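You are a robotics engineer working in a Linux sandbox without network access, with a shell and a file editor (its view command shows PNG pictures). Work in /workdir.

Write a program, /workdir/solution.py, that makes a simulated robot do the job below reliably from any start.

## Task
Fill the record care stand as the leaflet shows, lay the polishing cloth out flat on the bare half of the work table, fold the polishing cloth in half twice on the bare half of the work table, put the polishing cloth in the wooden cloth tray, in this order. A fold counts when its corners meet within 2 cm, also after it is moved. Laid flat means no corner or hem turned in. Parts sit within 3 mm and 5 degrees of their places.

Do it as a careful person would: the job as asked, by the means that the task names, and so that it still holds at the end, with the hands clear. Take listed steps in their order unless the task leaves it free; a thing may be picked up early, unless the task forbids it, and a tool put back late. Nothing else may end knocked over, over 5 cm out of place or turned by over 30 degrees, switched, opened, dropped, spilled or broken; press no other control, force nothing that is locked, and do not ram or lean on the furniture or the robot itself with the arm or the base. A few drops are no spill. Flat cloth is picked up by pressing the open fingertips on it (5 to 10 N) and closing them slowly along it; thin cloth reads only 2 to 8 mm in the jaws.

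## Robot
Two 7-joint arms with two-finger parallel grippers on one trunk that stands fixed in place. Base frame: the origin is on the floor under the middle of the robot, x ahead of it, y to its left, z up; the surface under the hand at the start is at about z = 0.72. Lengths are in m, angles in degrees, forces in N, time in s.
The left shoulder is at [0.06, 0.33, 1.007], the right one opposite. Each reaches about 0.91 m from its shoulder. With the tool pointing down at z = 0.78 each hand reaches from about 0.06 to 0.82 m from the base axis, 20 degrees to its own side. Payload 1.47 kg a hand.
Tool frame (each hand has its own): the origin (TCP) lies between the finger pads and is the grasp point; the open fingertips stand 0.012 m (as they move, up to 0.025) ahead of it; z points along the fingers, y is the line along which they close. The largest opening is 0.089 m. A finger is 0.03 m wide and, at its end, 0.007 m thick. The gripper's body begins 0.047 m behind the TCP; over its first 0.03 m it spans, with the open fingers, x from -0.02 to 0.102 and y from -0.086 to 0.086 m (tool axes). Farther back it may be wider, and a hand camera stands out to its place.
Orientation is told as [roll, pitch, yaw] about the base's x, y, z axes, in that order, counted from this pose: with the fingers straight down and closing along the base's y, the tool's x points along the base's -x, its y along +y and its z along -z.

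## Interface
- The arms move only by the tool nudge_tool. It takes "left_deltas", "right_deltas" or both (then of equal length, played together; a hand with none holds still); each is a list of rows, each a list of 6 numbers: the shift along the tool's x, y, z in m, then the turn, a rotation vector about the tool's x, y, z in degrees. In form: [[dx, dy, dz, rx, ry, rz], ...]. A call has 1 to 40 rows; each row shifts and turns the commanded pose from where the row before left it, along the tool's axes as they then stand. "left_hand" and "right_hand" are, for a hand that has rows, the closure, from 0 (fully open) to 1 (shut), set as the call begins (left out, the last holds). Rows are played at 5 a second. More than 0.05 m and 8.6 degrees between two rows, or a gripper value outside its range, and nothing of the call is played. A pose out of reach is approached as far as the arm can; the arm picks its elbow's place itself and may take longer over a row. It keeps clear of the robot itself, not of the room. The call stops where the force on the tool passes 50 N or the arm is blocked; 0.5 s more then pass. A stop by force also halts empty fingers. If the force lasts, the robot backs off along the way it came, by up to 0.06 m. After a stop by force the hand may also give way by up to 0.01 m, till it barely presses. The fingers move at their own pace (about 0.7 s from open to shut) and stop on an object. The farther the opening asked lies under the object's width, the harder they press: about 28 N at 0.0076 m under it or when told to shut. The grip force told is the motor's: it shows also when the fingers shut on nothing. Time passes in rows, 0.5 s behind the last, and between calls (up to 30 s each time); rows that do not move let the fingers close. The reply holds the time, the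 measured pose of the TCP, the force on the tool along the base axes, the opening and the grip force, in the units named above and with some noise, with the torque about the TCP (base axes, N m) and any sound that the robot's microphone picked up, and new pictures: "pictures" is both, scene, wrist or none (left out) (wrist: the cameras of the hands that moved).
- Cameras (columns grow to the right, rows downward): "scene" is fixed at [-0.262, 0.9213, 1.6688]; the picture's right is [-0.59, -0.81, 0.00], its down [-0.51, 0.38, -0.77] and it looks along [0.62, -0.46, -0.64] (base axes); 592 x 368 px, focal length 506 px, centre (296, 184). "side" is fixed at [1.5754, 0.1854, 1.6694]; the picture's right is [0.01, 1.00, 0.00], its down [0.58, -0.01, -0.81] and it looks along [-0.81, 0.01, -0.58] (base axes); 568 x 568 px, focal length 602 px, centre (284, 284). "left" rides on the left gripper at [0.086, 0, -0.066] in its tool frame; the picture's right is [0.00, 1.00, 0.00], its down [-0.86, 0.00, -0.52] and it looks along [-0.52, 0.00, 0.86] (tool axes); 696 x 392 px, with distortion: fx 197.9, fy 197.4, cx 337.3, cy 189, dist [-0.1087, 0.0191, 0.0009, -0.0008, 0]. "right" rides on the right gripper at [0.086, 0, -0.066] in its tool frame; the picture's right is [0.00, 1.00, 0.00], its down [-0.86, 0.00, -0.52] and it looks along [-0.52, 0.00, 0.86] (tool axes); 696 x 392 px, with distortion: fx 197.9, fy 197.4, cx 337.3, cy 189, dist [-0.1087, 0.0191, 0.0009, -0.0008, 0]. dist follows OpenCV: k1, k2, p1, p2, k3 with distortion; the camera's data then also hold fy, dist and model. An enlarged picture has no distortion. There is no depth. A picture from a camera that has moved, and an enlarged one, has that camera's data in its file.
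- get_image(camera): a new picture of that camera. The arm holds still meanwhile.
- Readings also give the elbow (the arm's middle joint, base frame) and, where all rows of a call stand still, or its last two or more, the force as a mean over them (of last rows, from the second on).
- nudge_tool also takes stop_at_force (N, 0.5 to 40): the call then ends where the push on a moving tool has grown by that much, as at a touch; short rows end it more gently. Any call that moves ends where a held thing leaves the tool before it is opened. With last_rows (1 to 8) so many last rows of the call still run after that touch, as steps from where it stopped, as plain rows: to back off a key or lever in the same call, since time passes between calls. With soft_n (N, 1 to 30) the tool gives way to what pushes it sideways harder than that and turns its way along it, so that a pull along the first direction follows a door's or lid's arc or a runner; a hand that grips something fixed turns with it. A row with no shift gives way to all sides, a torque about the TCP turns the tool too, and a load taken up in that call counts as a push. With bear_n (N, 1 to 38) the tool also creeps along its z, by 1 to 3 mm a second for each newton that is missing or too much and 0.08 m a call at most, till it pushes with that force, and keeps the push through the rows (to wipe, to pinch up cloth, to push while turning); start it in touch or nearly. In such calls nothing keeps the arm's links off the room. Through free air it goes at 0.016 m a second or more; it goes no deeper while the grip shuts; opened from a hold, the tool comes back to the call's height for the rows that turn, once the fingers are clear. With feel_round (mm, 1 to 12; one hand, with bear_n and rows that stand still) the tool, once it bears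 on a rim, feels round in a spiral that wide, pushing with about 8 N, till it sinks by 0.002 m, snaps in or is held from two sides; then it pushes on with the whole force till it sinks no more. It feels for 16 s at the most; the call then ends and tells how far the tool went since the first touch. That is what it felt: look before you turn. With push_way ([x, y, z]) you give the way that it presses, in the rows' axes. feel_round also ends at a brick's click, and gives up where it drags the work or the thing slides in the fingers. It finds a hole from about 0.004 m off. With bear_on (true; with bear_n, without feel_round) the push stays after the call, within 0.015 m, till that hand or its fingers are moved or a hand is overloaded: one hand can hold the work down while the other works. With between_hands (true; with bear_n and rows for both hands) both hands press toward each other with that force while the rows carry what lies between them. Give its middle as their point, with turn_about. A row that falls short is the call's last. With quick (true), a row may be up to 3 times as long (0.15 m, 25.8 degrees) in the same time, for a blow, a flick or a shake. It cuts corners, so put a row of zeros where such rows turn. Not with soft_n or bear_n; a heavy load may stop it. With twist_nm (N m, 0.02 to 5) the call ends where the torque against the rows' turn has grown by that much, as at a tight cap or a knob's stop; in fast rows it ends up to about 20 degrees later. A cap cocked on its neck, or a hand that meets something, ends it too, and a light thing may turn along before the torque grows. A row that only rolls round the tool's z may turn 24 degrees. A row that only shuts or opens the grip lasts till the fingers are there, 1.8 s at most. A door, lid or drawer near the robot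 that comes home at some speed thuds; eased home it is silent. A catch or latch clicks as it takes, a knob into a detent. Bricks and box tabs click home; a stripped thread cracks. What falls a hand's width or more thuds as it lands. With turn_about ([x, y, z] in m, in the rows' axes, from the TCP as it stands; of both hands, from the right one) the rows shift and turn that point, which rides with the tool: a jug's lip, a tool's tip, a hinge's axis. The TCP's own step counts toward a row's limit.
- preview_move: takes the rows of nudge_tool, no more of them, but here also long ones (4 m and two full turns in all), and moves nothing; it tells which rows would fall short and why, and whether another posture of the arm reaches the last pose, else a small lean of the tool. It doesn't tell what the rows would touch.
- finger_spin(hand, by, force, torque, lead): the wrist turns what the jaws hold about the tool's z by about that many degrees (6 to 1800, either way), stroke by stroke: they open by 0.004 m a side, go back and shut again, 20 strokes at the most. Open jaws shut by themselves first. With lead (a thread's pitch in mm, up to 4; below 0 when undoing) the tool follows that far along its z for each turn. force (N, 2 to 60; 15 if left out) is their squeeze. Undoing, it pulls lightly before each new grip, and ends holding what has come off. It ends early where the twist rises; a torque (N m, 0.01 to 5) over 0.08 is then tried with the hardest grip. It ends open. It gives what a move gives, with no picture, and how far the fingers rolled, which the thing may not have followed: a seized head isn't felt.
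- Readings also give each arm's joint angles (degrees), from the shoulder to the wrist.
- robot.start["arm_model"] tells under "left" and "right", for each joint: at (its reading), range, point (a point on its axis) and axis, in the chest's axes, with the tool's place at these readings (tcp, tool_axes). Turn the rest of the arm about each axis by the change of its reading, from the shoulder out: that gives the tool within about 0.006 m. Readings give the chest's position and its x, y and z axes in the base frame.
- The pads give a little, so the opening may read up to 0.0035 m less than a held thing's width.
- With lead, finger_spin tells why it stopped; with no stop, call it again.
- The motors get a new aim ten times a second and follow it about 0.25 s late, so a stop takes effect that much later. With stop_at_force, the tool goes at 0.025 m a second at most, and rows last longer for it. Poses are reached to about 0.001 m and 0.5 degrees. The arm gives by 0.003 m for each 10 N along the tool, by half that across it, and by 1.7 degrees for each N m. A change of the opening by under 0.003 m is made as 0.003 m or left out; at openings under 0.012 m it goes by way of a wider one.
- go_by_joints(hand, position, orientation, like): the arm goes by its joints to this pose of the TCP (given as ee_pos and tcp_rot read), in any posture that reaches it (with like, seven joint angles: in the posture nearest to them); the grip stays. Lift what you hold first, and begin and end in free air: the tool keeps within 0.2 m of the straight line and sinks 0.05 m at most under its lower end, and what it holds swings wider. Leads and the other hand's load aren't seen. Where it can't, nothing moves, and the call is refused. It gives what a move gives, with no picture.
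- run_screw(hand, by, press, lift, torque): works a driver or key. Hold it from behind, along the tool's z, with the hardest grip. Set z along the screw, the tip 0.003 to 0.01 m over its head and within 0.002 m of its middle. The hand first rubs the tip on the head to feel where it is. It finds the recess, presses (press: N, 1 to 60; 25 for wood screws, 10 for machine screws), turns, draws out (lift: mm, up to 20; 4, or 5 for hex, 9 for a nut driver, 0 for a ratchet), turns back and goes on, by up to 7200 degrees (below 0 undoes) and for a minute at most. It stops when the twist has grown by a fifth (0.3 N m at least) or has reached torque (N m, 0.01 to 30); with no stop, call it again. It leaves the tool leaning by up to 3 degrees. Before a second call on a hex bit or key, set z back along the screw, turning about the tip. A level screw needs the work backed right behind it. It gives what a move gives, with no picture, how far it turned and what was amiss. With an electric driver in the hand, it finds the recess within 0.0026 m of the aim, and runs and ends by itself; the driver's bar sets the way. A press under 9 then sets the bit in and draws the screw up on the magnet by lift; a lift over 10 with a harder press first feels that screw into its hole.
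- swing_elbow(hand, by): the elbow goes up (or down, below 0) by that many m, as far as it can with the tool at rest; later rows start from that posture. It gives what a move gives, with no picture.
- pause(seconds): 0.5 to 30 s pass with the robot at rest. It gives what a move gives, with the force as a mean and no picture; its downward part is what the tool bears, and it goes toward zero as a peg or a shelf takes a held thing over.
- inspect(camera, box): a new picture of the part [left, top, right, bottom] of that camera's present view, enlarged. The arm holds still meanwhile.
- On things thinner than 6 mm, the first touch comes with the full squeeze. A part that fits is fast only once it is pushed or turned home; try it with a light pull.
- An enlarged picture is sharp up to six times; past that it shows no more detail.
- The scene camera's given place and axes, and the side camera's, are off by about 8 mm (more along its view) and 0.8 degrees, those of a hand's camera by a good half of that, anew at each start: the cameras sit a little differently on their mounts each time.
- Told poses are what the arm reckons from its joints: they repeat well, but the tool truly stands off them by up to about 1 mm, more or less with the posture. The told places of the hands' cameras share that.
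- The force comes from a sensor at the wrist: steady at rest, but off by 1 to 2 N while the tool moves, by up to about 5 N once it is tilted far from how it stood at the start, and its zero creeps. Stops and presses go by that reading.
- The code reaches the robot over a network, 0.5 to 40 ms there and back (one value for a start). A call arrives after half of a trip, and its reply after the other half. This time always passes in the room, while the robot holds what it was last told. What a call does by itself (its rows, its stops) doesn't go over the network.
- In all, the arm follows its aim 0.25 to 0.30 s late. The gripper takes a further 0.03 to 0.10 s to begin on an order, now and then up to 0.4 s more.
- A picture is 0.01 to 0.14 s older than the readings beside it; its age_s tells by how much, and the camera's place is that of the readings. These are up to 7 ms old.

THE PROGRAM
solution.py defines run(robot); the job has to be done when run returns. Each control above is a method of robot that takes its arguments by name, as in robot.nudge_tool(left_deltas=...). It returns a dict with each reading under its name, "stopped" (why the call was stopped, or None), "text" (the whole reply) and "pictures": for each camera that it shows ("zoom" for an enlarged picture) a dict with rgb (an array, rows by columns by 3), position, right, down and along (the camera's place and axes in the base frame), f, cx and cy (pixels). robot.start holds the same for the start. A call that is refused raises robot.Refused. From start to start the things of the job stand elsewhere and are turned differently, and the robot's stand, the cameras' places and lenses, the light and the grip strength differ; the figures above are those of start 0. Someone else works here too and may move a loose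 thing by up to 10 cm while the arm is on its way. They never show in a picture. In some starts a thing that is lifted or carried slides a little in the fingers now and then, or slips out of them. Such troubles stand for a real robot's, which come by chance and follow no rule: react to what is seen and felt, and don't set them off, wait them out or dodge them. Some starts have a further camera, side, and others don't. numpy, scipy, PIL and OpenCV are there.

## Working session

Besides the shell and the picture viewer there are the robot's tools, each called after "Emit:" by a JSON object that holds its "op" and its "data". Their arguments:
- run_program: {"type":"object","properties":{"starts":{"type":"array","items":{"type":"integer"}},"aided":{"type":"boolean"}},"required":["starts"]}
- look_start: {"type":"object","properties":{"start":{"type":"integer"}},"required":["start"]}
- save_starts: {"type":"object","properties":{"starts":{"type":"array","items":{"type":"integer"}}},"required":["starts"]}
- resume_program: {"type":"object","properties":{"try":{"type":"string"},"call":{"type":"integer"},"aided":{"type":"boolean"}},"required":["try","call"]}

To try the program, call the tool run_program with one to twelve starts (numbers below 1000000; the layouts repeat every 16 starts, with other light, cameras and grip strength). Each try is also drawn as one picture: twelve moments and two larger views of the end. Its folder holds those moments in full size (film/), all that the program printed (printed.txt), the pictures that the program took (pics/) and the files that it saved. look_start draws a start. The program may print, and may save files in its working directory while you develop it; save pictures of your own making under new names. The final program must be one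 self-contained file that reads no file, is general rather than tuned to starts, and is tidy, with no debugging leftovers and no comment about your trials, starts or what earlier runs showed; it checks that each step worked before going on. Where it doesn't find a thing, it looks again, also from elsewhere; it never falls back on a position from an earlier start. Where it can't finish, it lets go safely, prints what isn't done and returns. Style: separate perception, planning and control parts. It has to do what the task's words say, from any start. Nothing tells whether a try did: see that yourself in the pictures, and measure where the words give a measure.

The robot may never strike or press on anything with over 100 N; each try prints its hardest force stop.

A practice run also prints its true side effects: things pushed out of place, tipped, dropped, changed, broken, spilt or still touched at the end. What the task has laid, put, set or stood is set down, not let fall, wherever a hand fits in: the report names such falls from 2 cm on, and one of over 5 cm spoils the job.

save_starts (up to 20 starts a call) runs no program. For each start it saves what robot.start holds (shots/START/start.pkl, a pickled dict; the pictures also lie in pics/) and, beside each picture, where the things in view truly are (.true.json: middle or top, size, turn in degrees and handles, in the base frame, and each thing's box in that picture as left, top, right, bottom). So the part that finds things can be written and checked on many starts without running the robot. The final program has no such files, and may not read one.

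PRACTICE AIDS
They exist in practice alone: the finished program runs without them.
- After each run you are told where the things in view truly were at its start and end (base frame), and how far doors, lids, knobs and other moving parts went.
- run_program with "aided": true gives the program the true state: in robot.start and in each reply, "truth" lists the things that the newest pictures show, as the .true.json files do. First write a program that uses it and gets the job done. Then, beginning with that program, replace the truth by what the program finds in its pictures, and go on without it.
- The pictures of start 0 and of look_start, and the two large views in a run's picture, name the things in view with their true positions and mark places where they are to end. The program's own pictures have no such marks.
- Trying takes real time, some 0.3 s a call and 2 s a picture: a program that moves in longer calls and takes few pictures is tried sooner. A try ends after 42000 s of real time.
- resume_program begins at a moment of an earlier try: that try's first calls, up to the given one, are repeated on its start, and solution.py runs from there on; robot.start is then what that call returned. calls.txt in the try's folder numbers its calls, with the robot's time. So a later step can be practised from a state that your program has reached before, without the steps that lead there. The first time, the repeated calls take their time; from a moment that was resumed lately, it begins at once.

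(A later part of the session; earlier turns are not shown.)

```bash
cd /workdir; cat src/f_cloth.py
```

```text
# ======================================================================================
# Planning: where to pinch the cloth and how to lead it
# ======================================================================================

HALF = CLOTH_SIDE / 2
AHEAD, LEFTWARD = np.eye(3)[:2]
CORNERS = np.array([[-1, -1, 0], [1, -1, 0], [1, 1, 0], [-1, 1, 0]], float)
HEM_INSET = 0.052
SIDE_INSET = 0.028
CREASE_OPENING = 0.046
RIDGE_DRAW = 0.04
EDGE_OPENING = 0.034
PINCH_FORCE = 10
FLAT_WITHIN = 0.0105
MOST_SKEW = 0.004
MOST_UNEVEN = 0.034
SIZES = ((CLOTH_SIDE, CLOTH_SIDE), (HALF, CLOTH_SIDE), (HALF, HALF))
LAYS = ("lift", "swing", "turn")

# Stances are the yaws of hands that work side by side: with their cameras inward, both to the right, or outward.
WIDE = {"left": 90, "right": -90}
NARROW = {"left": 90, "right": 90}
CLOSE = {"left": -90, "right": 90}
LEAST_SPANS = ((WIDE, 0.257), (NARROW, 0.207))


def fingertips(pose, gap=0.0):
    return pose.at + fingertip_reach(gap) * pose.axes[:, 2]


def tip_pose(side, tip, axes):
    """The pose of the tool that has its shut fingertips at tip, leaning as much as the arm needs."""
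    for _ in range(2):
        axes = within_reach(side, Pose(tip - fingertip_reach(0.0) * axes[:, 2], axes)).axes
    return Pose(tip - fingertip_reach(0.0) * axes[:, 2], axes)


def pinch_pose(side, point, closing, opening, turn=100, obstacles=()):
    """The pose that has both open fingertips level at a point, closing along a heading, or None.
    Of the two ways round, it takes the one whose wrist is turned nearest to turn."""
    skin = hand_shape(opening).skin(0.015)
    for lean in range(0, 21, 2):
        tip = point + UP * 0.015 * np.sin(np.radians(lean))
        leaning = [tool_axes(0, pitch, yaw) for pitch in (-lean, lean) for yaw in (closing - 90, closing + 90)]
        poses = [Pose(tip - fingertip_reach(opening) * axes[:, 2], axes) for axes in leaning]
        for pose in sorted(poses, key=lambda pose: abs(wrist_turn(side, pose) - turn)):
            if (all(reachable(side, pose.shifted(UP * rise), MOST_TURN) for rise in (0, 0.05))
                    and (clearances(pose.world(skin), obstacles) > 0.012).all()):
                return pose
    return None


def press_pose(side, frame, point):
    """The pose that has the shut fingertips at a point of the frame, leaning about its y so that their whole width bears."""
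    for lean in range(41):
        axes = turned(LEFTWARD * -np.radians(lean)) @ tool_axes(0, 0, WIDE[side])
        pose = frame.carrying(Pose(point + UP * 0.007 * np.sin(np.radians(lean)) - fingertip_reach(0.0) * axes[:, 2], axes))
        if stretch(side, pose) < ARM_LENGTH - 0.008:
            break
    return pose


def upright(side, pose, tip):
    """Axes with the fingers straight down and as near to the pose's yaw as the wrist allows at tip."""
    turn = wrist_turn(side, pose) + SIDES[side] * wrapped(heading(pose.at - SHOULDERS[side]) - heading(tip - SHOULDERS[side]))
    return tool_axes(0, 0, yaw_for(side, tip, np.clip(turn, 15, MOST_TURN)))


def side_gaps(outline, oblong, size, corner_margin=0.02):
    """For the near, right, far and left side of an oblong, how far points along it lie outside the outline."""
    corners = oblong.world(CORNERS * [*size, 0] / 2)
    gaps = []
    for a, b in zip(np.roll(corners, 1, axis=0), corners):
        gaps.append(outline.gap(np.linspace(a + corner_margin * unit(b - a), b - corner_margin * unit(b - a), 40)))
    return np.array(gaps)


def open_hem(outline, inward=0):
    """The side that has the cloth toward the heading inward, if most of the cloth lies open and that side is straight and
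    long enough for both hands: a frame on it with x inward, and the room that there is along it for two pinches. Else None."""
    side, length = outline.straight_side(inward + 180)
    places = np.arange(0.019 - length / 2, length / 2 - 0.019, 0.001)
    pads = [side.world([[HEM_INSET + x, place, 0] for x in (-0.027, 0.027)]) for place in places]
    places = places[[outline.gap(pair).max() < -0.01 for pair in pads]]
    if (outline.area < 0.53 * CLOTH_SIDE ** 2 or length > 0.34 or abs(heading(side.axes[:, 0]) - inward) > 32
            or len(places) < 1000 * LEAST_SPANS[-1][1] or np.abs(places).max() < length / 2 - 0.03):
        return None
    return side.carrying(Pose(LEFTWARD * (places[0] + places[-1]) / 2)), np.ptp(places)


def paired_pinches(frame, line, span, stance):
    """Poses for both hands that pinch across a line so far apart, or None. line is its middle, with y along it."""
    poses = {}
    for side, sign in SIDES.items():
        place = line.carrying(Pose(sign * span / 2 * LEFTWARD))
        wish = frame.carrying(place).carrying(Pose(np.zeros(3), tool_axes(0, 0, stance[side])))
        poses[side] = pinch_pose(side, wish.at, heading(frame.axes @ line.axes[:, 0]), CREASE_OPENING, wrist_turn(side, wish))
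        if not poses[side] or np.linalg.norm(wish.turn_to(poses[side])) > 45 or place.world(CORNERS * [0.03, 0.015, 0])[:, 0].min() < 0.007:
            return None
    return poses


def near_pinches(frame, outline):
    """Poses for both hands that pinch the near side by its ends, and their stance; or None."""
    found = open_hem(outline)
    if not found:
        return None
    side, room = found
    stance, least = next((choice for choice in LEAST_SPANS if choice[1] <= room), LEAST_SPANS[-1])
    poses = paired_pinches(frame, side.carrying(Pose(AHEAD * HEM_INSET)), max(room - 0.018, least), stance)
    return poses and (poses, stance)


def side_pinches(frame, outline):
    """Poses for both hands that pinch the right side, the left hand at its near end and the right one as far along as
    it reaches; or None."""
    found = open_hem(outline, 90)
    if not found:
        return None
    side, room = found
    for less in np.arange(0.018, room - LEAST_SPANS[-1][1], 0.005):
        poses = paired_pinches(frame, side.carrying(Pose([HEM_INSET, (less - 0.018) / 2, 0])), room - less, NARROW)
        if poses and frame.local(poses["right"].at)[0] < 0.305:
            return poses
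    return None


def leaning_back(side, pose, angle):
    """The pose with the wrist leaning toward its shoulder."""
    hinge = np.cross(unit(at_height(pose.at - SHOULDERS[side], 0)), UP)
    return tip_pose(side, fingertips(pose), turned(hinge * np.radians(angle)) @ pose.axes)


def close_pinch(side, line, place, opening):
    """The pose of a hand that pinches across a line close beside the other hand, at a place along the line's y."""
    axes = tool_axes(0, 0, CLOSE[side])
    return line.carrying(Pose(place * LEFTWARD - fingertip_reach(opening) * axes[:, 2], axes))


def crease_pinch(packet):
    """The right hand's pose for taking the folded cloth by the middle of its last crease: one fingertip bears on
    the cloth just behind the crease, which lifts it, and the other is rolled down to the table before it."""
    axes = turned(LEFTWARD * np.radians(4)) @ tool_axes(0, 0, -90)
    tip = np.array([HALF / 2 - 0.023 + EDGE_OPENING / 2, 0, 0.002])
    return packet.carrying(Pose(tip - fingertip_reach(EDGE_OPENING) * axes[:, 2], axes))


def faults(outline, square):
    """For each of the square's CORNERS, how far the outline strays from it or from the sides next to it."""
    sides = side_gaps(outline, square, SIZES[0])
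    sides = np.maximum(sides + 0.002, -sides - 0.001)
    beside = np.maximum(sides[:, 20:].max(axis=1), np.roll(sides[:, :20].max(axis=1), -1))
    return np.maximum(outline.gap(square.world(CORNERS * HALF)), beside)


def skew(outline, square):
    """How far the near hem is offset to the left against the far hem."""
    sides = side_gaps(outline, square, SIZES[0])
    near, right, far, left = np.polyfit(np.linspace(0.065, 0.935, sides.shape[1]), sides.T, 1)[0]
    return (near - right + far - left) / 2


def suitable_remedies(outline, square, tried):
    """Yields what may help cloth that doesn't lie flat, the most promising first, given what has been tried.
    Smoothing opens what is tucked under the near hem, wiping a corner that is turned up, and lifting the cloth by a hem
    what hangs opposite. Swinging it round and turning it over bring other faults to those places."""
    lays = [remedy for remedy in tried if remedy in LAYS]
    lately = list(itertools.takewhile(lambda remedy: remedy not in LAYS, reversed(tried)))
    corners = faults(outline, square)
    near, right, far, left = np.percentile(side_gaps(outline, square, SIZES[0]), 70, axis=1) > 0.012
    is_square = corners.max() < 0.045 and abs(heading(square.axes[:, 0])) < 12
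    is_dog_eared = is_square and not (near or right or far or left)
    if outline.points[:, 0].min() < 0.001 and tried[-1:] != ["pull"]:
        yield "pull"
    if is_square and "smooth" not in lately:
        yield "smooth"
    if is_dog_eared and "wipe" not in lately:
        yield "wipe"
    if len(lays) < (8 if outline.area > 0.8 * CLOTH_SIDE ** 2 else 4):
        if lays and lays[-1] != "turn":
            if right or left or (is_dog_eared and corners.argmax() % 2):
                yield "swing"
            if is_square or lays[-1] == "swing" or lays[-2:] == ["lift", "lift"]:
                yield "turn"
        yield from ("lift", "swing")


def find_folded(outline, folds, facing):
    """The pose of the cloth if the outline shows it neatly folded so many times, or None. Its x points to the last
    crease, which lies about along the heading facing."""
    oblong = fit_oblong(outline, SIZES[folds], facing)
    sides = side_gaps(outline, oblong, SIZES[folds])
    excess = -(np.median(sides[:2], axis=1) + np.median(sides[2:], axis=1))
    if excess.max() > 0.011 or np.abs(sides).max() > (0.012 if folds == 1 else 0.0095):
        return None
    return oblong if folds == 1 or outline.unevenness() < MOST_UNEVEN else None


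def lies_in_tray(outline, tray):
    """Whether the outline is that of the neatly folded cloth and lies within the walls of the tray at this pose."""
    return (np.abs(tray.local(outline.points)[:, :2]).max() < TRAY_ROOM / 2 + 0.003
            and find_folded(outline, 2, heading(tray.axes[:, 0])) is not None)


def lies_at(pose, goal, distance, angle):
    return apart(pose.at, goal.at) < distance and np.linalg.norm(pose.turn_to(goal)) < angle


def grip_pose(side, grip, opening, obstacles):
    """A pose for pinching at a grip, closing as nearly along its x as the arm can, or None."""
    for swerve in (0, 15, -15, 30, -30, 45, -45, 60, -60, 75, -75, 90):
        pose = pinch_pose(side, grip.at, heading(grip.axes[:, 0]) + swerve, opening, obstacles=obstacles)
        if pose is not None and wrist_turn(side, pose) < 250:
            return pose
    return None


def has_footing(points, tray):
    """How far each point lies within the places where fingers can stand: off the tray's rim and the table's edge."""
    points = np.atleast_2d(points)
    off_rim = np.abs(np.abs(tray.local(points)[:, :2]).max(axis=1) - TRAY_ROOM / 2)
    return np.minimum(off_rim - 0.03, points[:, 0] - 0.018)


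def middle_grip(outline, tray):
    """The grip that lies deepest in the outline."""
    points = outline.middle + outline.plan.cells[::4, ::4].reshape(-1, 3)
    return Pose(points[np.minimum(-outline.gap(points), has_footing(points, tray)).argmax()])


def tip_grips(outline, tray, way):
    """Grips by the outline's tips, each with the fingers' opening, beginning with the tip that lies farthest in one way."""
    grips, corners = [], outline.corners()
    for point, inward, angle in sorted(outline.spikes(), key=lambda spike: -spike[0] @ way):
        corner = next((corner for corner in corners if apart(corner.at, point) < 0.02), None)
        depth, opening = (0.025, 0.03) if corner is None else (0.038, 0.038)
        if corner is not None:
            point, inward = corner.at, unit(corner.axes[:, 0] + corner.axes[:, 1])
        for more in (0.0, 0.012):
            grip = Pose(point + (depth + more) * inward, about_up(heading(inward) + 90))
            if angle < 125 and has_footing(grip.at, tray)[0] > 0:
                grips.append((grip, opening + more))
    return grips


def shoulder_grip(outline, held, asides):
    """A grip far from the held point, and far aside from the line to the cloth's end, which is its diagonal.
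    There it is near to a corner that shares a hem with the held one. asides are the angles from that line to choose from."""
    held = at_height(held, 0)
    diagonal = heading(max(outline.points - held, key=np.linalg.norm))
    pads = [[x * (CREASE_OPENING / 2 + 0.004), y, 0] for x in (-1, 0, 1) for y in (0, 0.013)]
    places = itertools.product(np.arange(0.18, 0.291, 0.005), asides)
    for distance, aside in sorted(places, key=lambda place: -150 * place[0] - abs(place[1])):
        grip = Pose(held, about_up(diagonal + aside - 90)).carrying(Pose(LEFTWARD * distance))
        if outline.gap(grip.world(pads)).max() < -0.007 and grip.world(pads)[:, 0].min() > 0.008:
            return grip
    return None
```

```bash
cd /workdir; sed -n 300,385p src/i_cloth.py; cat src/z_run.py; cat e3.py; cat e2.py
```

```text
        bench = self.bench
        choices = ((grip_pose("right", bench.frame.carrying(grip), opening, bench.obstacles()), opening) for grip, opening in grips)
        choices = list(itertools.islice((choice for choice in choices if choice[0]), self.setbacks + 1))
        if not choices:
            raise Setback("the cloth is out of reach")
        bench.rest("left")
        bench.pinch({"right": choices[-1][0]}, choices[-1][1], clear, **forces)
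        self.peek('first')

    def trail(self, track):
        """Lifts what the right hand holds till it hangs free, and lays it out toward the tray in a long shape."""
        self.bench.carry({"right": [self.bench.tip("right") + UP * 0.08, [0.14, 0.06, 0.40], [0.14, 0.08, 0.40], [0.14, 0.02, 0.34], *track]}, 0.17)

    def lay_out(self):
        """Lays what the right hand holds on the strip, so that its lowest point, which is a corner, lies at the left."""
        self.trail([[0.15, -0.11, 0.1], [0.15, -0.17, 0.012]])
        self.bench.let_go(["right"])
        self.tail = LEFTWARD

    def loosen(self, outline):
        """Lifts the top layer by its middle, so that folds fall open, and lays the cloth out again."""
        self.take_by([(middle_grip(outline, self.bench.tray_lane()), CREASE_OPENING)], 0.02, force=7, last_force=3)
        self.lay_out()

    def stretch(self, stance=None):
        """Draws the hands apart till the cloth between them is taut. Returns the span at which they can carry it."""
        middle = self.midway()
        self.bench.lead({side: [middle + sign * 0.17 * LEFTWARD] for side, sign in SIDES.items()}, 0.05, stance, rest=0, stop_at_force=2.5)
        self.bench.check_hold()
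        return self.span() - 0.006

    def spread_by(self, grip):
        """Takes a grip with the left hand, stretches the cloth between both hands and combs it over the table's edge.
        The right hand keeps hold."""
        bench = self.bench
        pose = grip_pose("left", bench.frame.carrying(grip), CREASE_OPENING, bench.obstacles())
        if pose is None:
            raise Setback("the cloth is out of reach")
        bench.pinch({"left": pose}, CREASE_OPENING, 0.006, force=8, last_force=3, squeeze=15)
        self.peek('second')
        middles = np.linspace(at_height(self.midway(), 0.1), [0.1, 0, 0.3], 3)
        ways = np.linspace(heading(bench.tip("left") - bench.tip("right")) % 360, 90, 3)
        arms = np.array([about_up(way)[:, 0] for way in ways]) * (self.span() - 0.003) / 2
        bench.carry({side: middles + sign * arms for side, sign in SIDES.items()}, 0.17, rest=0)
        self.carry_both([[0.1, 0, 0.33]], self.span(), 0.17, {"left": WIDE["left"]})
        self.carry_both([[-0.05, 0, 0.33], [-0.05, 0, 0.2], [0.04, 0, 0.08], [0.14, 0, 0.04], [0.29, 0, 0.03], [0.3, 0, 0.015]],
                        self.stretch(), 0.17)
        bench.let_go(["left"])

    def observe_held(self):
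        """The outline of the cloth, which has to reach up to the right hand."""
        outline = self.observe()
        if outline.gap(self.bench.tip("right"))[0] > 0.09:
            raise Setback("the cloth has slipped out of the fingers")
        return outline

    def spread(self, outline, clear=0.007, **forces):
        """Opens the cloth out, so that a hem lies open on its near side."""
        bench = self.bench
        self.take_by(tip_grips(self.observe((0, 1), outline.middle), bench.tray_lane(), self.tail), clear, **forces)
        self.tail = -AHEAD
        self.trail([[0.15, -0.2, 0.1], [0.15, -0.31, 0.05]])
        outline = self.observe_held()
        grip = shoulder_grip(outline, bench.tip("right"), range(-45, 46))
        self.note(outline, grip)
        if grip is None:
            bench.rest("left")
            self.lay_out()
            return
        self.spread_by(grip)
        outline, held = self.observe_held(), bench.tip("right")
        grip = None if open_hem(outline) else shoulder_grip(outline, held, range(10, 100)) or shoulder_grip(outline, held, range(-70, -10))
        self.note(outline, grip)
        if grip is not None:
            self.spread_by(grip)
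        bench.let_go(["right"])

    def unfold(self, outline):
        """Begins anew with cloth that isn't folded neatly, from the free corner of its top layer."""
        self.tail = fit_oblong(outline, SIZES[self.folds], self.crease).axes @ (LEFTWARD - AHEAD)
        self.folds, self.is_put, self.remedies, self.spreads = 0, False, [], 1
        self.spread(outline, 0.013, force=8, last_force=3)

    def turn_over(self, pinches, stance):
        """Lifts the cloth by its near hem and lays it on its other face, combing it over the table's edge."""
        self.bench.pinch(pinches, CREASE_OPENING, force=8)
# ======================================================================================
# The whole job
# ======================================================================================

STEPS = ("filling the record care stand", "laying the polishing cloth flat", "folding it twice", "putting it in its tray")


def run(robot):
    rig = Rig(robot)
    stand, cloth = StandWork(rig), None
    try:
        stand.fill()
        cloth = ClothWork(rig, Bench(rig, stand.board))
        cloth.finish()
        print("Done: the stand is filled, and the cloth lies folded twice in its tray.")
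    except (Setback, Unfinished, robot.Refused) as trouble:
        steps_done = 1 + cloth.folds if cloth else 0
        print(f"Not done: {', '.join(STEPS[steps_done:])}. Stopped because {trouble}.")
    with contextlib.suppress(Setback, robot.Refused):
        if cloth:
            cloth.bench.withdraw()
        else:
            stand.back_off()
def profile(rig, b, name, out=0.07):
    """left camera from beyond the hems, low"""
    snap(rig, 'left', rig.pose('left').world([[x, y, z] for x in (-0.10, 0.0) for y in (-0.075, 0.075) for z in (0.0, 0.06)]), name)
    log('  PIC', name, 'tipR', b.tip('right') * 1000, 'tipL', b.tip('left') * 1000); tc()
def wide(rig, name, side='left'):
    snap(rig, side, rig.pose(side).world([[x, y, z] for x in (-0.03, 0.03) for y in (-0.06, 0.06) for z in (-0.015, 0.07)]), name); tc()
def finish_fold(c, step):
    b = c.bench
    span, middle, lane = c.span() - 0.001, at_height(c.midway(), 0), -0.095 * LEFTWARD
    c.carry_both([middle + UP * 0.06, middle + UP * 0.15, lane + [-0.04, 0, 0.15]], span, 0.15, CLOSE, step); wide(c.rig, 'hang')
    c.carry_both(lane + [[-0.04, 0, 0.06], [0.0, 0, 0.035], [0.05, 0, 0.02], [0.15, 0, 0.016]], span, 0.12, CLOSE, step)
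    b.open(BOTH, 0.018); c.folds, c.crease = 2, 0.0
    wide(c.rig, 'released')
    c.carry_both(lane + [[0.165, 0, 0.018], [0.188, 0, 0.014], [0.196, 0, 0.003]], span, 0.06, CLOSE); wide(c.rig, 'swept')
    c.carry_both([c.midway() + UP * 0.06], span, 0.15, CLOSE)
    c.carry_both([c.midway() + UP * 0.04], 0.28, 0.2, CLOSE)
    o = c.observe(); c.report(o)
def begin(c, place):
    b, rig = c.bench, c.rig
    c.folds, c.crease = 1, -90.0
    o = Outline([rig.look("left", b.frame.world(BENCH_MIDDLE + [[x, y, 0] for x in (-0.21, 0.2) for y in (-0.27, 0.27)]))], b.frame, BENCH_MIDDLE + UP * 0.004)
    c.report(o); strip = fit_oblong(o, SIZES[1], -90.0)
    line = b.frame.carrying(strip).carrying(Pose(np.zeros(3), about_up(90)))
    b.hover({"left": close_pinch("left", line, place, 0.07).shifted(UP * 0.016), "right": close_pinch("right", line, -0.07, CREASE_OPENING)}, CREASE_OPENING)
    b.gather(['right'], CREASE_OPENING, 15); c.peek('ridge')
    return line
def run(robot):
    rig = Rig(robot); b = dev_bench(rig, False); c = ClothWork(rig, b)
    line = begin(c, 0.068)
    def both(drag, lift, place=0.068, up=0.012, gap=0.07, speed=0.05):
        b.move({"right": [close_pinch("right", line, -0.07 - drag, 0.0).shifted(UP * lift)], "left": [close_pinch("left", line, place - drag, 0.0).shifted(UP * up)]}, speed, {"left": gap}, rest=1)
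    both(0, 0.02); both(0.04, 0.02); wide(rig, 'd40')
    for g in (0.0,):
        rig.hold(['left'], 2, g); wide(rig, 'g%d' % (g * 1000))
    b.holding.add('left'); c.peek('squeezed')
    finish_fold(c, 0.006)
    def side_view(name):
        o = c.observe(); pk = fit_oblong(o, SIZES[2], 0.0); closeup(rig, 'left', pk.world([0.0, 0.07, 0.0]), -90, name, half=0.085, back=0.14, h=0.1); return o, pk
    o, pk = side_view('prof1'); c.settle(o, pk); c.report(c.observe()); side_view('prof2')
CAP = 430
_T00 = [None]
_tns0 = ClothWork.take_next_step
def _capped(self):
    if _T00[0] is None: _T00[0] = self.rig.time
    if self.rig.time - _T00[0] > CAP + (0, 90, 140)[self.folds]: self.report(self.find_cloth()); raise Unfinished('dev time cap')
    return _tns0(self)
ClothWork.take_next_step = _capped
MOST_SKEW = 1
_lit = lies_in_tray
def lies_in_tray(o, t):
    r = _lit(o, t)
    if r: log('  > INTRAY')
    return r
```

```bash
cd /workdir; cat src/d_cloth.py; cat xp.py xq.py dbg.py; cat mock2.py; cat p1.py
```

```text
# ======================================================================================
# Perception: the table's edge, the tray and the cloth
# ======================================================================================

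def find_table_edge(view, board):
    """A frame on the table's near edge beside the board, with its x into the table, or None."""
    plan = Plan(Pose(at_height(board.world([-0.15, -0.3, 0]), TABLE_Z), board.axes), 0.3, 0.002)
    wood = plan.of(view, 2 * view.tones[..., 0] - view.tones[..., 2])
    known = ndimage.binary_erosion(plan.known(view), iterations=3)
    rise = known * ndimage.gaussian_filter(wood, (1, 2), order=(1, 0))
    rows, columns = np.arange(len(rise)), np.flatnonzero(known.sum(axis=0) > 60)[::3]
    if len(columns) < 30:
        return None
    slopes = np.arange(-0.3, 0.301, 0.01)
    lines = np.round(rows[:, None, None] + slopes[:, None] * (columns - len(rise) // 2)).astype(int)
    merits = np.percentile(rise[np.clip(lines, 0, len(rise) - 1), columns], 40, axis=-1)
    if merits.max() < 0.03:
        return None
    near = np.clip(lines[np.unravel_index(merits.argmax(), merits.shape)] + np.arange(-2, 3)[:, None], 0, len(rise) - 1)
    weights = np.maximum(rise[near, columns], 0) ** 2
    points = plan.cells[near, columns]
    slope, offset = np.polyfit(points[..., 1].ravel(), points[..., 0].ravel(), 1, w=np.sqrt(weights).ravel())
    return plan.frame.carrying(Pose([offset, 0, 0], about_up(-np.degrees(np.arctan(slope)))))


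def fit_tray(view, guess):
    """The tray as the view shows it near a guess, or None."""
    guesses = [Body(TRAY, guess.at, guess.axes @ about_up(turn)) for turn in range(-5, 6)]
    return locate([view], guesses, 0.014, (), 0.35)


def find_tray(view, edge):
    """The tray, as a dark square on the table, or None."""
    plan = Plan(edge.carrying(Pose([0.42, -0.25, 0.012])), 0.5, 0.005)
    redness = view.tones[..., 0] - 1.5 * view.tones[..., 1]
    pose = find_pattern(view, redness, plan, lambda deep, wide, _: (deep < 0.113) & (wide < 0.113))
    return pose and fit_tray(view, pose)


def yellowness(view):
    """How yellow each pixel is, in a measure by which wood and all greys are alike."""
    red, green, blue = np.moveaxis(np.log(cv2.GaussianBlur(view.rgb, (0, 0), 1.0) + 4.0), -1, 0)
    return (green - blue) + 2 * (green - red)


class Outline:
    """What all the views show as covered by the cloth, about some middle and at its height, in the bench's frame."""

    def __init__(self, views, bench, middle):
        self.middle, self.view = at_height(middle, 0), views[0]
        self.plan = Plan(bench.carrying(Pose(middle)), 0.42, 0.0012)
        seen, bare, self.least_tint = False, False, np.inf
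        for view in views:
            tint, known = self.plan.of(view, yellowness(view)), self.plan.known(view)
            if known.any():
                self.least_tint = np.percentile(tint[known], 25) + 0.22
                seen, bare = seen | known, bare | (known & (tint < self.least_tint))
        covered = np.broadcast_to(seen & ~bare, self.plan.cells.shape[:2]).astype(np.uint8)
        covered = cv2.morphologyEx(covered, cv2.MORPH_CLOSE, np.ones((3, 3), np.uint8))
        contours = cv2.findContours(covered, cv2.RETR_EXTERNAL, cv2.CHAIN_APPROX_NONE)[0]
        contour = max(contours, key=cv2.contourArea, default=np.zeros((1, 1, 2), np.int32))
        inside = cv2.drawContours(np.zeros_like(covered), [contour], 0, 1, cv2.FILLED)
        self.area = float(inside.sum()) * self.plan.step ** 2
        self.centre = self.middle + (self.plan.cells[inside > 0].mean(axis=0) if self.area else 0)
        self.gaps = self.plan.step * (cv2.distanceTransform(1 - inside, cv2.DIST_L2, 5) - cv2.distanceTransform(inside, cv2.DIST_L2, 5))
        self.points = self.evenly_spaced(self.middle + self.plan.cells[contour[:, 0, 1], contour[:, 0, 0]])
        ahead = np.roll(self.points, -5, axis=0) - np.roll(self.points, 5, axis=0)
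        self.normals = unit(np.cross(ahead, UP))
        if ((self.points - self.centre) * self.normals).sum() < 0:
            self.points, self.normals = self.points[::-1], -self.normals[::-1]

    @staticmethod
    def evenly_spaced(points):
        """Points 1 mm apart along a closed line."""
        points = ndimage.gaussian_filter1d(points, 1.0, axis=0, mode="wrap")
        lengths = np.r_[0, np.cumsum(np.linalg.norm(np.diff(points, axis=0), axis=1))]
        return np.c_[tuple(np.interp(np.arange(0, lengths[-1] + 1e-4, 0.001), lengths, values) for values in points.T)]

    def gap(self, points):
        """How far each point lies outside the outline; below zero inside it."""
        cells = (np.atleast_2d(points) - self.middle - self.plan.cells[0, 0]) / self.plan.step
        return ndimage.map_coordinates(self.gaps, cells[:, :2].T, order=1, mode="nearest")

    def unevenness(self):
        """How much the shading changes within a finger's width inside the outline, as it does at wrinkles and bulges."""
        inside = (self.gaps < -0.005).astype(float)
        shade = inside * np.log(self.plan.of(self.view, self.view.rgb[..., :2].mean(axis=-1)) + 4.0)
        fine, coarse = (ndimage.gaussian_filter(shade, blur) / ndimage.gaussian_filter(inside, blur).clip(0.001) for blur in (3.5, 10))
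        return float(np.percentile(np.abs(fine - coarse)[self.gaps < -0.012], 98))

    def disagreement(self, view, margin=0.015):
        """The area that a later view shows as covered in a band outside the outline, or as bare well inside it."""
        covered = self.plan.of(view, yellowness(view)) > self.least_tint
        wrong = self.plan.known(view) & np.where(covered, np.abs(self.gaps - 2 * margin) < margin, self.gaps < -margin)
        return float(ndimage.binary_opening(wrong, iterations=3).sum()) * self.plan.step ** 2

    def later_share(self, view, point):
        """What share of the table about a point in the base frame a later view shows as covered."""
        plan = Plan(Pose(point), 0.025, 0.002)
        known = plan.known(view)
        return float((known & (plan.of(view, yellowness(view)) > self.least_tint)).sum() / max(known.sum(), 1))

    def straight_side(self, facing):
        """The longest straight stretch that faces about along a heading: its middle as a frame with x inward, and its length."""
        best, side = self.points[:0], Pose(self.centre, about_up(facing + 180))
        for yaw in facing + 180 + np.arange(-44, 45, 2):
            points = self.points[self.normals @ about_up(yaw)[:, 0] < -0.87]
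            depths = points @ about_up(yaw)[:, 0]
            for depth in depths[::8]:
                if (np.abs(depths - depth) < 0.008).sum() > len(best):
                    best, side = points[np.abs(depths - depth) < 0.008], Pose(self.centre, about_up(yaw))
        if len(best) < 20:
            return side, 0.0
        deep, along, _ = side.local(best).T
        slope, offset = np.polyfit(along, deep, 1)
        middle = (along.min() + along.max()) / 2
        return side.carrying(Pose([offset + slope * middle, middle, 0], about_up(-np.degrees(np.arctan(slope))))), np.ptp(along) + 0.006

    def spikes(self, arm=25):
        """The outline's outward corners, the sharpest first: each as its place, the way inward and its angle."""
        before, after = (unit(np.roll(self.points, shift, axis=0) - self.points) for shift in (arm, -arm))
        angles = np.degrees(np.arctan2(np.cross(after, before)[:, 2], (after * before).sum(axis=1))) % 360
        sharpest = np.flatnonzero((angles == ndimage.minimum_filter1d(angles, 2 * arm + 1, mode="wrap")) & (angles < 140))
        return [(self.points[k], unit(before[k] + after[k]), angles[k]) for k in sharpest[np.argsort(angles[sharpest])]]

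    def corners(self, arm=70, tip=20):
        """The outline's square corners that have straight sides, each as a frame with x and y along those sides."""
        found = []
        for point, _, _ in self.spikes():
            run = np.roll(self.points, -np.linalg.norm(self.points - point, axis=1).argmin(), axis=0)
            after, before = run[tip:arm], run[-arm:-tip]
            if len(run) < 4 * arm:
                break
            axes = about_up(heading(unit(after[-1] - after[0]) + np.cross(unit(before[0] - before[-1]), UP)))
            across = [(before @ axes)[:, 0], (after @ axes)[:, 1]]
            corner = Pose(axes @ [across[0].mean(), across[1].mean(), 0], axes)
            if max(map(np.ptp, across)) < 0.008 and apart(corner.at, point) < 0.02:
                found.append(corner)
        return found


def fit_oblong(outline, size, facing=0.0):
    """The pose of an oblong of this size (along its x and y) that has as much of the outline on its sides as can be.
    Its x lies within 45 degrees of the heading facing."""
    half, best, most = np.array(size) / 2, None, -np.inf
    places = np.arange(-0.1, 0.1001, 0.002)[:, None]
    for yaw in facing + np.arange(-45, 45, 1.5):
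        axes = about_up(yaw)
        points, normals = (outline.points[::4] - outline.centre) @ axes, outline.normals[::4] @ axes
        shift, merit = np.zeros(3), 0.0
        for k in (0, 1):
            facing = np.where(np.abs(normals[:, k]) > 0.96, np.sign(normals[:, k]), np.nan)
            merits = (np.abs(points[:, k] - places - facing * half[k]) < 0.004).sum(axis=1)
            merits = merits - 0.5 * (np.abs(points[:, k] - places) > half[k] + 0.008).sum(axis=1)
            shift[k], merit = places[merits.argmax(), 0], merit + merits.max()
        if merit > most:
            best, most = Pose(outline.centre + axes @ shift, axes), merit

    def residuals(change):
        pose = best.carrying(Pose([*change[:2], 0], about_up(change[2])))
        misses = np.abs(pose.local(outline.points)[:, :2]) - half
        return misses.max(axis=1), np.ones(len(misses))

    for scale in (0.003, 0.002):
        change = solve(lambda change: (residuals(change)[0] / scale, residuals(change)[1]), np.array([0.005, 0.005, 2.0]), 1.0)
        best = best.carrying(Pose([*change[:2], 0], about_up(change[2])))
    return best
# ---- experiment helpers (dev only) ----
import os as _os, pickle as _pk, re as _re
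START = int(_re.search(r'start(\d+)', _os.getcwd()).group(1))
_init = Rig.__init__
def _init2(self, robot):
    f = '/workdir/cache/lens%d.pkl' % START
    if 'scene' in robot.start.get('pictures', {}) and 'left' in robot.start['pictures']:
        _pk.dump(robot.start['pictures'], open(f, 'wb'))
    else:
        robot.start['pictures'] = _pk.load(open(f, 'rb')) if _os.path.exists(f) else _pk.load(open('/workdir/shots/%d/start.pkl' % START, 'rb'))['pictures']
    _init(self, robot)
    _RIG[0] = self
    t = robot.start.get('truth')
    if t: _TRUTH.update({x['name']: x for x in (t['things'] if isinstance(t, dict) else t)})
Rig.__init__ = _init2
def true_corners():
    c = _TRUTH['polishing cloth']; k = np.array(c['own_corners'])
    0 and log('  TRUE corners', (k * 1000).round().astype(int).tolist(), 'open', c['lies_open'], 'top', c['top_z'], 'sides', np.linalg.norm(k - np.roll(k, 1, 0), axis=1) * 1000)
    return k
def snap(rig, cam, pts, name):
    v = rig.look(cam, pts); im = v.rgb[..., ::-1].astype(np.uint8).copy()
    if 'polishing cloth' in _TRUTH:
        for i, u in enumerate(v.project(true_corners())):
            u = tuple(int(x) for x in np.clip(u, -999, 9999)); cv2.circle(im, u, 3, (0, 0, 255), 1); cv2.putText(im, str(i), (u[0] + 4, u[1] - 4), 0, .4, (255, 0, 0), 1)
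    cv2.imwrite('s%03d_%s.png' % (_N[0], name), im); return v
def P(x, y, z, roll=0, pitch=0, yaw=0): return Pose([x, y, z], tool_axes(roll, pitch, yaw))
def overhead(rig, c, name, side='left', h=0.36, half=0.19):
    c = at_height(c, TABLE_Z); goal = look_pose(side, c + [-0.12, 0, h], c, 40); now = rig.pose(side)
    up = Pose(at_height(now.at, max(now.at[2], 0.9)), now.axes)
    rig.move({side: [up, *between(side, up, goal)]}); return snap(rig, side, around(c, half), name)
def xpose(s, x, y, z, pitch=0, yaw=90):
    return within_reach(s, Pose([x, y, max(z, 0.745)], turned([0, np.radians(pitch), 0]) @ tool_axes(0, 0, yaw * SIDES[s])))
def pinch(rig, goals, gap=0.055, bear=7):
    S = list(goals)
    up = {s: Pose(at_height(rig.pose(s).at, max(rig.pose(s).at[2], 0.82)), rig.pose(s).axes) for s in S}
    rig.move({s: [up[s], Pose(at_height(g.at, 0.82), g.axes), Pose(at_height(g.at, 0.76), g.axes)] for s, g in goals.items()}, gaps=dict.fromkeys(S, gap), rest=0)
    rig.move({s: [Pose(at_height(g.at, 0.7425), g.axes)] for s, g in goals.items()}, 0.05, rest=1)
    rig.hold(S, 2, bear_n=bear); rig.hold(S, 2, 0.0, bear_n=bear)
    if max(rig.gap(s) for s in S) > 0.003: rig.hold(S, 2, 0.0, bear_n=3)
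def park_right(rig): 
    now = rig.pose('right'); rig.move({'right': [Pose(at_height(now.at, max(now.at[2], 0.85)), now.axes), P(0.42, -0.25, 0.95, yaw=-70)]})
def touch(rig, goals, gap=0.02, bear=5):
    S = list(goals)
    up = {s: Pose(at_height(rig.pose(s).at, max(rig.pose(s).at[2], 0.80)), rig.pose(s).axes) for s in S}
    rig.move({s: [up[s], Pose(at_height(g.at, 0.80), g.axes), Pose(at_height(g.at, 0.765), g.axes)] for s, g in goals.items()}, gaps=dict.fromkeys(S, gap), rest=0)
    rig.move({s: [Pose(at_height(g.at, 0.7212 + fingertip_reach(gap)), g.axes)] for s, g in goals.items()}, 0.05, rest=1)
    rig.hold(S, 2, bear_n=bear)
def shift(rig, sides, d, speed=0.06, **k):
    return rig.move({s: [rig.pose(s).shifted(np.array(d))] for s in sides}, speed, **k)
def sidepose(s, q, theta=42, psi=0):
    axes = turned([np.radians(-SIDES[s] * theta), 0, 0]) @ tool_axes(0, 0, -SIDES[s] * psi)
    return Pose(np.array(q) - 0.024 * axes[:, 2], axes)
def side_posture(rig, s, pose):
    rpy = Rotation.from_matrix(pose.axes @ FINGERS_DOWN).as_euler('xyz', degrees=True)
    rig.call('go_by_joints', hand=s, position=[float(x) for x in pose.at], orientation=[float(x) for x in rpy], like=[0, 5, 0, 135, 50, 60, 130])
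    log(rig.readings[s + '_joint angles'])
def flat_axes(s, el, az, roll):
    k = SIDES[s]; return about_up(k * (90 - az)) @ turned([np.radians(-k * (90 - el)), 0, 0]) @ tool_axes(0, 0, 180 + k * roll)
def flatpose(s, q, el, az, roll, gap=0.0):
    """q: middle of the lower pad's tip line"""
    axes = flat_axes(s, el, az, roll); n = SIDES[s] * axes[:, 1]
    return Pose(np.array(q) + n * gap / 2 - fingertip_reach(gap) * axes[:, 2], axes)
def posture(rig, s, pose, like):
    rpy = Rotation.from_matrix(pose.axes @ FINGERS_DOWN).as_euler('xyz', degrees=True)
    rig.call('go_by_joints', hand=s, position=[float(x) for x in pose.at], orientation=[float(x) for x in rpy], like=like)
    log(rig.readings[s + '_joint angles'])
RUN = int(_re.search(r'runs/(\d+)', _os.getcwd()).group(1))
# ---- cloth experiment helpers (dev only) ----
def dev_bench(rig, fresh=True):
    f = '/workdir/cache/bench%d.pkl' % START
    if fresh:
        rig.move({"right": [RESTING['right']]})
        rig.take_posture("left", *PARKED)
        sw = StandWork(rig); sw.search = lambda *a: True; sw.find_stand()
        b = Bench(rig, sw.board); b.survey()
        _pk.dump((b.board.at, b.board.axes, b.frame.at, b.frame.axes, b.tray.at, b.tray.axes, b.width, rig.cameras['left'].mount, rig.cameras['left'].gains), open(f, 'wb'))
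        t = _TRUTH.get('wooden cloth tray') or _TRUTH.get('tray')
        log('bench', (b.frame.at - b.board.at) * 1000, round(heading(b.frame.axes[:, 0]), 2), 'w %.3f' % b.width, 'tray', t and ((b.tray.at - (t.get('top') or t['centre'])) * 1000, b.tray.yaw - t['yaw'] - 90))
    else:
        d = _pk.load(open(f, 'rb')); b = Bench(rig, Body(BOARD, d[0], d[1])); b.frame = Pose(d[2], d[3]); b.tray = Body(TRAY, d[4], d[5]); b.width = d[6]
        rig.cameras['left'].mount, rig.cameras['left'].gains = d[7:9]
    _BENCH[0] = b
    return b
_BENCH = [None]
_sv = Bench.survey
def _sv2(b):
    _sv(b); _BENCH[0] = b; rig = b.rig
    _pk.dump((b.board.at, b.board.axes, b.frame.at, b.frame.axes, b.tray.at, b.tray.axes, b.width, rig.cameras['left'].mount, rig.cameras['left'].gains), open('/workdir/cache/bench%d.pkl' % START, 'wb'))
    log('  bench', b.frame.at * 1000, round(heading(b.frame.axes[:, 0]), 2), 'w %.3f' % b.width)
Bench.survey = _sv2
def tc():
    c = _TRUTH.get('polishing cloth')
    if not c: return None
    k = _BENCH[0].frame.local(np.array(c['own_corners']))
    log('  TRUE', (k * 1000).round().astype(int).tolist(), 'open', c['lies_open'], 'top %.0f' % (c['top_z'] * 1000 - 720), 'sides', (np.linalg.norm(k - np.roll(k, 1, 0), axis=1) * 1000).round(), 'MEET %.0f' % (1000 * np.linalg.norm(k[:, None] - k, axis=2).max()))
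    return k
def planpic(view, o, name, polys=(), dots=()):
    im = o.plan.of(view, view.rgb)[..., ::-1].astype(np.uint8)[::-1, ::-1].copy(); n = len(im) - 1
    U = lambda p: tuple(n - int(round(x)) for x in ((np.asarray(p) - o.middle - o.plan.cells[0, 0]) / o.plan.step)[1::-1])
    for p in o.points[::4]: cv2.circle(im, U(p), 0, (255, 0, 255), -1)
    for poly in polys: cv2.polylines(im, [np.array([U(p) for p in poly])], True, (0, 0, 255), 1)
    for p in dots: cv2.drawMarker(im, U(p), (255, 255, 0), cv2.MARKER_CROSS, 9)
    k = tc()
    for i, p in enumerate([] if k is None else k): cv2.circle(im, U(p), 3, (255, 0, 0), 1); cv2.putText(im, str(i), (U(p)[0] + 4, U(p)[1] - 4), 0, .45, (255, 0, 0), 1)
    cv2.imwrite('s%03d_%s.png' % (_N[0], name), im[170:-180, 120:-120])
_VIEW = [None]
_oi = Outline.__init__
def _oi2(self, views, *a, **k): _oi(self, views, *a, **k); self.view = views[0]
Outline.__init__ = _oi2
def _report(self, o):
    size = SIZES[self.folds]; sq = fit_oblong(o, size, self.crease if self.folds else 0)
    cs = sq.world(CORNERS * [*size, 0] / 2); sg = side_gaps(o, sq, size) * 1000
    extra = ('faults', faults(o, sq) * 1000, 'hem', (lambda r: r and (round(heading(r[0].axes[:, 0])), round(r[1] * 1000)))(open_hem(o)), self.remedies, 'skew %.1f' % (1000 * skew(o, sq))) if not self.folds else ('excess', -(np.median(sg[:2], axis=1) + np.median(sg[2:], axis=1)), 'uneven %.3f' % o.unevenness())
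    log('  SEEN f%d area %.2f' % (self.folds, o.area / CLOTH_SIDE ** 2), sq.at[:2] * 1000, '%.1f' % heading(sq.axes[:, 0]), 'sides', sg.min(1).round(), sg.max(1).round(), 'corners', (o.gap(cs) * 1000).round(), *extra)
    planpic(o.view, o, 'state', [cs])
_dis = Outline.disagreement
def _dis2(self, view, *a):
    r = _dis(self, view, *a); log('  DISAGREE %.1f cm2' % (r * 1e4)); return r
Outline.disagreement = _dis2
ClothWork.report = _report
def _note(self, o, g):
    h = open_hem(o); log('  NOTE area %.2f' % (o.area / CLOTH_SIDE ** 2), 'held %.0f' % (o.gap(self.bench.tip('right'))[0] * 1000), 'hem', h and round(h[1] * 1000), 'grip', g and (g.at[:2] * 1000, round(heading(g.axes[:, 0]))))
    planpic(o.view, o, 'kite', [g.world([[-.023, 0, 0], [.023, 0, 0]])] if g else [])
ClothWork.note = _note

def state(c, size, name, height=0.004):
    o = c.observe(height=height); f = fit_oblong(o, size); sg = side_gaps(o, f, size) * 1000
    log('  SEEN', name, 'area %.2f' % (o.area / CLOTH_SIDE ** 2), f.at[:2] * 1000, '%.1f' % heading(f.axes[:, 0]), 'sides', sg.min(1), sg.max(1))
    planpic(o.view, o, name, [f.world(CORNERS * [*size, 0] / 2)]); k = _BENCH[0].frame.local(np.array(_TRUTH['polishing cloth']['own_corners'])); log('  MEET %.0f' % (1000 * np.linalg.norm(k[:, None] - k, axis=2).max())); return f
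def peek(rig, name):
    b = _BENCH[0]; snap(rig, 'side' if 'side' in rig.lenses else 'scene', b.frame.world([[x, y, z] for x in (0.05, 0.3) for y in ((-0.13, 0.13) if name == 'hang' else (-0.45, -0.05)) for z in (0, .17 if name == 'hang' else .05)]), name)
    tc()
def _peek(self, name, v=0, line=None):
    log('  GAPS', name, [(round(self.rig.gap(s) * 1000, 1), round(self.rig.grip(s))) for s in BOTH], 'LEN %.0f' % (v * 1000) if v else '')
    if name in ('pinched', 'taken', 'drawn'): jaws(self.rig, name, ['right' if name == 'taken' else 'left'])
    if name in ('top', 'stretched'): snap(self.rig, 'side' if 'side' in self.rig.lenses else 'scene', self.bench.frame.world([[x, y, z] for x in (0.05, 0.2) for y in (-0.2, 0.2) for z in (0, .42)]), name); tc()
ClothWork.peek = _peek
def jaws(rig, name, sides=BOTH):
    for s in sides: snap(rig, s, rig.pose(s).world([[x, y, z] for x in (0, 0.03) for y in (-0.05, 0.05) for z in (-0.015, 0.07)]), name + '_' + s)
    tc()
def zoomat(rig, cam, p, half, name):
    b = _BENCH[0]; snap(rig, cam, b.frame.world(np.array(p) + half * np.array([[x, y, z] for x in (-1, 1) for y in (-1, 1) for z in (0, .5)])), name)
def closeup(rig, side, p, yaw, name, half=0.035, back=0.12, h=0.12):
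    b = _BENCH[0]; eye = b.frame.world(np.array(p) - back * about_up(yaw)[:, 0] + UP * h); ax = tool_axes(0, -25, heading(b.frame.axes[:, 0]) + yaw)
    b.travel({side: within_reach(side, Pose(eye - ax @ HAND_CAMERA.at, ax))}, 0.06, {side: 0.0}); zoomat(rig, side, p, half, name)


# ---- development logging (not part of the final file) ----
import time as _time, pickle as _pickle, traceback as _tb
np.set_printoptions(precision=1, suppress=True, linewidth=200)
_T0 = _time.time(); _LOG = []; _N = [0]; _RIG = [None]; _TRUTH = {}; _LAST = ['']
def log(*a):
    with open('log.txt', 'a') as f: print('%5.1f' % (_RIG[0].readings['time'] if _RIG[0] else 0), *a, file=f)
def _draw(view, bs, name):
    im = view.rgb[..., ::-1].astype(np.uint8).copy()
    for b in bs:
        m = EdgeMatches(view, b, [o for o in bs if o is not b], 0.001)
        for u, w in zip(view.project(b.world(m.points)), m.weights): cv2.circle(im, tuple(int(x) for x in np.round(u)), 1, (0, 255, 0) if w > .3 else (255, 0, 255), -1)
    cv2.imwrite('d%03d_%s.png' % (_N[0], name), im)
_call = Rig.call
def _logged(self, control, **a):
    if __import__('os').path.exists('/workdir/STOPFILE') or __import__('os').path.exists('STOPFILE'): raise RuntimeError('stopped by hand')
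    _RIG[0] = self; r = _call(self, control, **a); _N[0] += 1
    t = r.get('truth')
    if t: _TRUTH.update({x['name']: x for x in (t['things'] if isinstance(t, dict) else t)})
    if control == 'inspect':
        _pickle.dump((r['pictures']['zoom'], a['camera'], self.cameras[a['camera']].mount, self.cameras[a['camera']].gains, {s: (self.pose(s).at, self.pose(s).axes, self.gap(s)) for s in SIDES}, dict(_TRUTH)), open('v%03d.pkl' % _N[0], 'wb'))
        log('#%d look' % _N[0], a['camera'])
    else:
        sides = [s for s in SIDES if s + '_deltas' in a or a.get('hand') == s]
        log('#%d' % _N[0], control[:5], len(a.get('left_deltas') or a.get('right_deltas') or []), {k: (round(v, 2) if isinstance(v, float) else v) for k, v in a.items() if 'deltas' not in k and k != 'push_way'} or '',
            *['%s %s %s gap %.1f g%.0f F%s' % (s[0], self.pose(s).at * 1000, np.array(self.readings[s + '_tcp_rot']), self.gap(s) * 1000, self.readings[s + '_grip_force'], self.force(s)) for s in sides], ('STOP ' + r['stopped'][:60]) if r.get('stopped') else '')
        _LAST[0] = r.get('text', '')
        if 'feel_round' in a or 'sound' in r and r['sound']: log('   ', r['text'][:300].replace('\n', ' '), r.get('sound'))
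    return r
Rig.call = _logged
_move = Rig.move
def _moved(self, *a, **k):
    r = _move(self, *a, **k)
    if r and 'fell short' in r: log('   SHORT', _LAST[0][:260].replace('\n', ' '), self.readings['left_joint angles'], self.readings['right_joint angles'])
    return r
Rig.move = _moved
def _wrap(cls, name, after=None):
    f = getattr(cls, name)
    def g(self, *a, **k):
        name in ('recheck', 'search') or log('>', name, *[x.name for x in a if isinstance(x, Part)])
        try: r = f(self, *a, **k)
        except Setback as e: log('< SETBACK', name, e); raise
        if after: after(self, r, *a)
        return r
    setattr(cls, name, g)
def _err(name, body):
    t = _TRUTH.get(name)
    return (body.middle - t['centre']) * 1000 if t else None
def _after_stand(self, r):
    log('mount', self.rig.cameras['left'].mount * 1000, 'stand', _err('record care stand', self.stand), round(self.stand.yaw, 2))
_wrap(StandWork, 'find_stand', _after_stand)
for _n in ('find_part', 'pick', 'insert', 'put_in', 'back_off'): _wrap(StandWork, _n)
_wrap(StandWork, 'recheck', lambda self, r, part, body, *a: log('  recheck', None if r is None else ((r.at - body.at) * 1000, _err(part.name, r))))
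_wrap(StandWork, 'search', lambda self, r, parts, views: log('  search', [p.name.split()[-1] + ':' + ('seated' if p in self.seated else str(_err(p.name, self.loose[p])) if p in self.loose else 'LOST') for p in parts]))
_ns = StandWork.note_slide
def _note_slide(self, view):
    load = self.load; was = load.as_seen; e = self.seat(load.part).put(self.rig.pose(self.side).carrying(was)); seen, merit = self.seen_in_hand(view, e, self.things())
    _ns(self, view)
    log('  slide', 'TAKEN' if load.as_seen is not was else '', (seen.at - was.at) * 1000, was.turn_to(seen), 'ev0 %.2f unmoved %.2f fit %.2f' % (load.merit, evidence(view, e, self.things()), merit), 'stand ev %.2f' % evidence(view, fit(self.stand, view, [e, *self.other_parts()]), [e, *self.other_parts()]))
StandWork.note_slide = _note_slide
for _n in ('unfold', 'loosen', 'settle', 'bring_near', 'turn_over', 'take_by', 'lay_out', 'spread_by', 'lift_by_near_hem', 'swing_round', 'wipe', 'straighten', 'comb_out', 'pull_in', 'smooth', 'fold_first', 'fold_second', 'shift', 'put_away'):
    if hasattr(ClothWork, _n): _wrap(ClothWork, _n)
_run = run
def run(robot):
    try: _run(robot)
    except Exception: log(_tb.format_exc()); print(_tb.format_exc()[-200:])
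    log('done real %.0f' % (_time.time() - _T0))
# dry run of the state machine on saved outlines
from mock import *
import re,sys,traceback
run=sys.argv[1]
for d in sorted(glob.glob('runs/%s_start*'%run)):
    s=int(d.split('start')[1]); n=0; out=[]
    for l in open(d+'/log.txt'):
        m=re.search(r' #(\d+)',l)
        if m: n=int(m.group(1))
        m=re.search(r'SEEN f(\d)',l)
        if not m: continue
        k=int(m.group(1))
        v,T=loadview(f'{d}/v{n:03d}.pkl'); fr=bench_of(s); D=pickle.load(open('cache/bench%d.pkl'%s,'rb'))
        f=Fake(); rig=Rig(f); rig.look=lambda *a:None
        b=Bench(rig,Body(BOARD,D[0],D[1])); b.frame=fr; b.tray=Body(TRAY,D[4],D[5])
        c=ClothWork(rig,b); b.bear=lambda sides,force:rig.hold(sides,2); c.report=c.peek=c.note=lambda *a:None
        o=Outline([v],fr,BENCH_MIDDLE+UP*(0.0015+0.0025*k))
        if o.area<0.005 or (k==0 and o.area<0.8*CLOTH_SIDE**2): continue
        c.folds=k; c.observe=c.observe_held=lambda *a:o; calls=[]
        for nm in ('unfold','flatten','swing_round','fold_first','straighten','fold_second','shift','settle','put_away'):
            def w(*a,nm=nm,g=getattr(c,nm)):
                calls.append(nm); return g(*a)
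            setattr(c,nm,w)
        if k==1 and abs(np.ptp(o.points[:,0]))>0.25: c.crease=-90
        try:
            (c.go_on_unfolded,c.go_on_folded_once,c.go_on_folded_twice)[k](o)
            if k==2: c.folds=2; c.unfold(o)
        except Setback as e: calls.append('!'+str(e)[:15])
        except Exception: traceback.print_exc()
        out.append('%d:%s'%(n,'+'.join(calls)))
    print(s,*out)
import re
def sub(f, a, b, n=1):
    s = open(f).read(); assert s.count(a) >= 1, (f, a[:60]); assert n != 1 or s.count(a) == 1, (f, s.count(a), a[:60]); open(f, 'w').write(s.replace(a, b))
def cut(f, start, end, new=''):
    s = open(f).read(); i = s.index(start); j = s.index(end, i + 1); open(f, 'w').write(s[:i] + new + s[j:])
```

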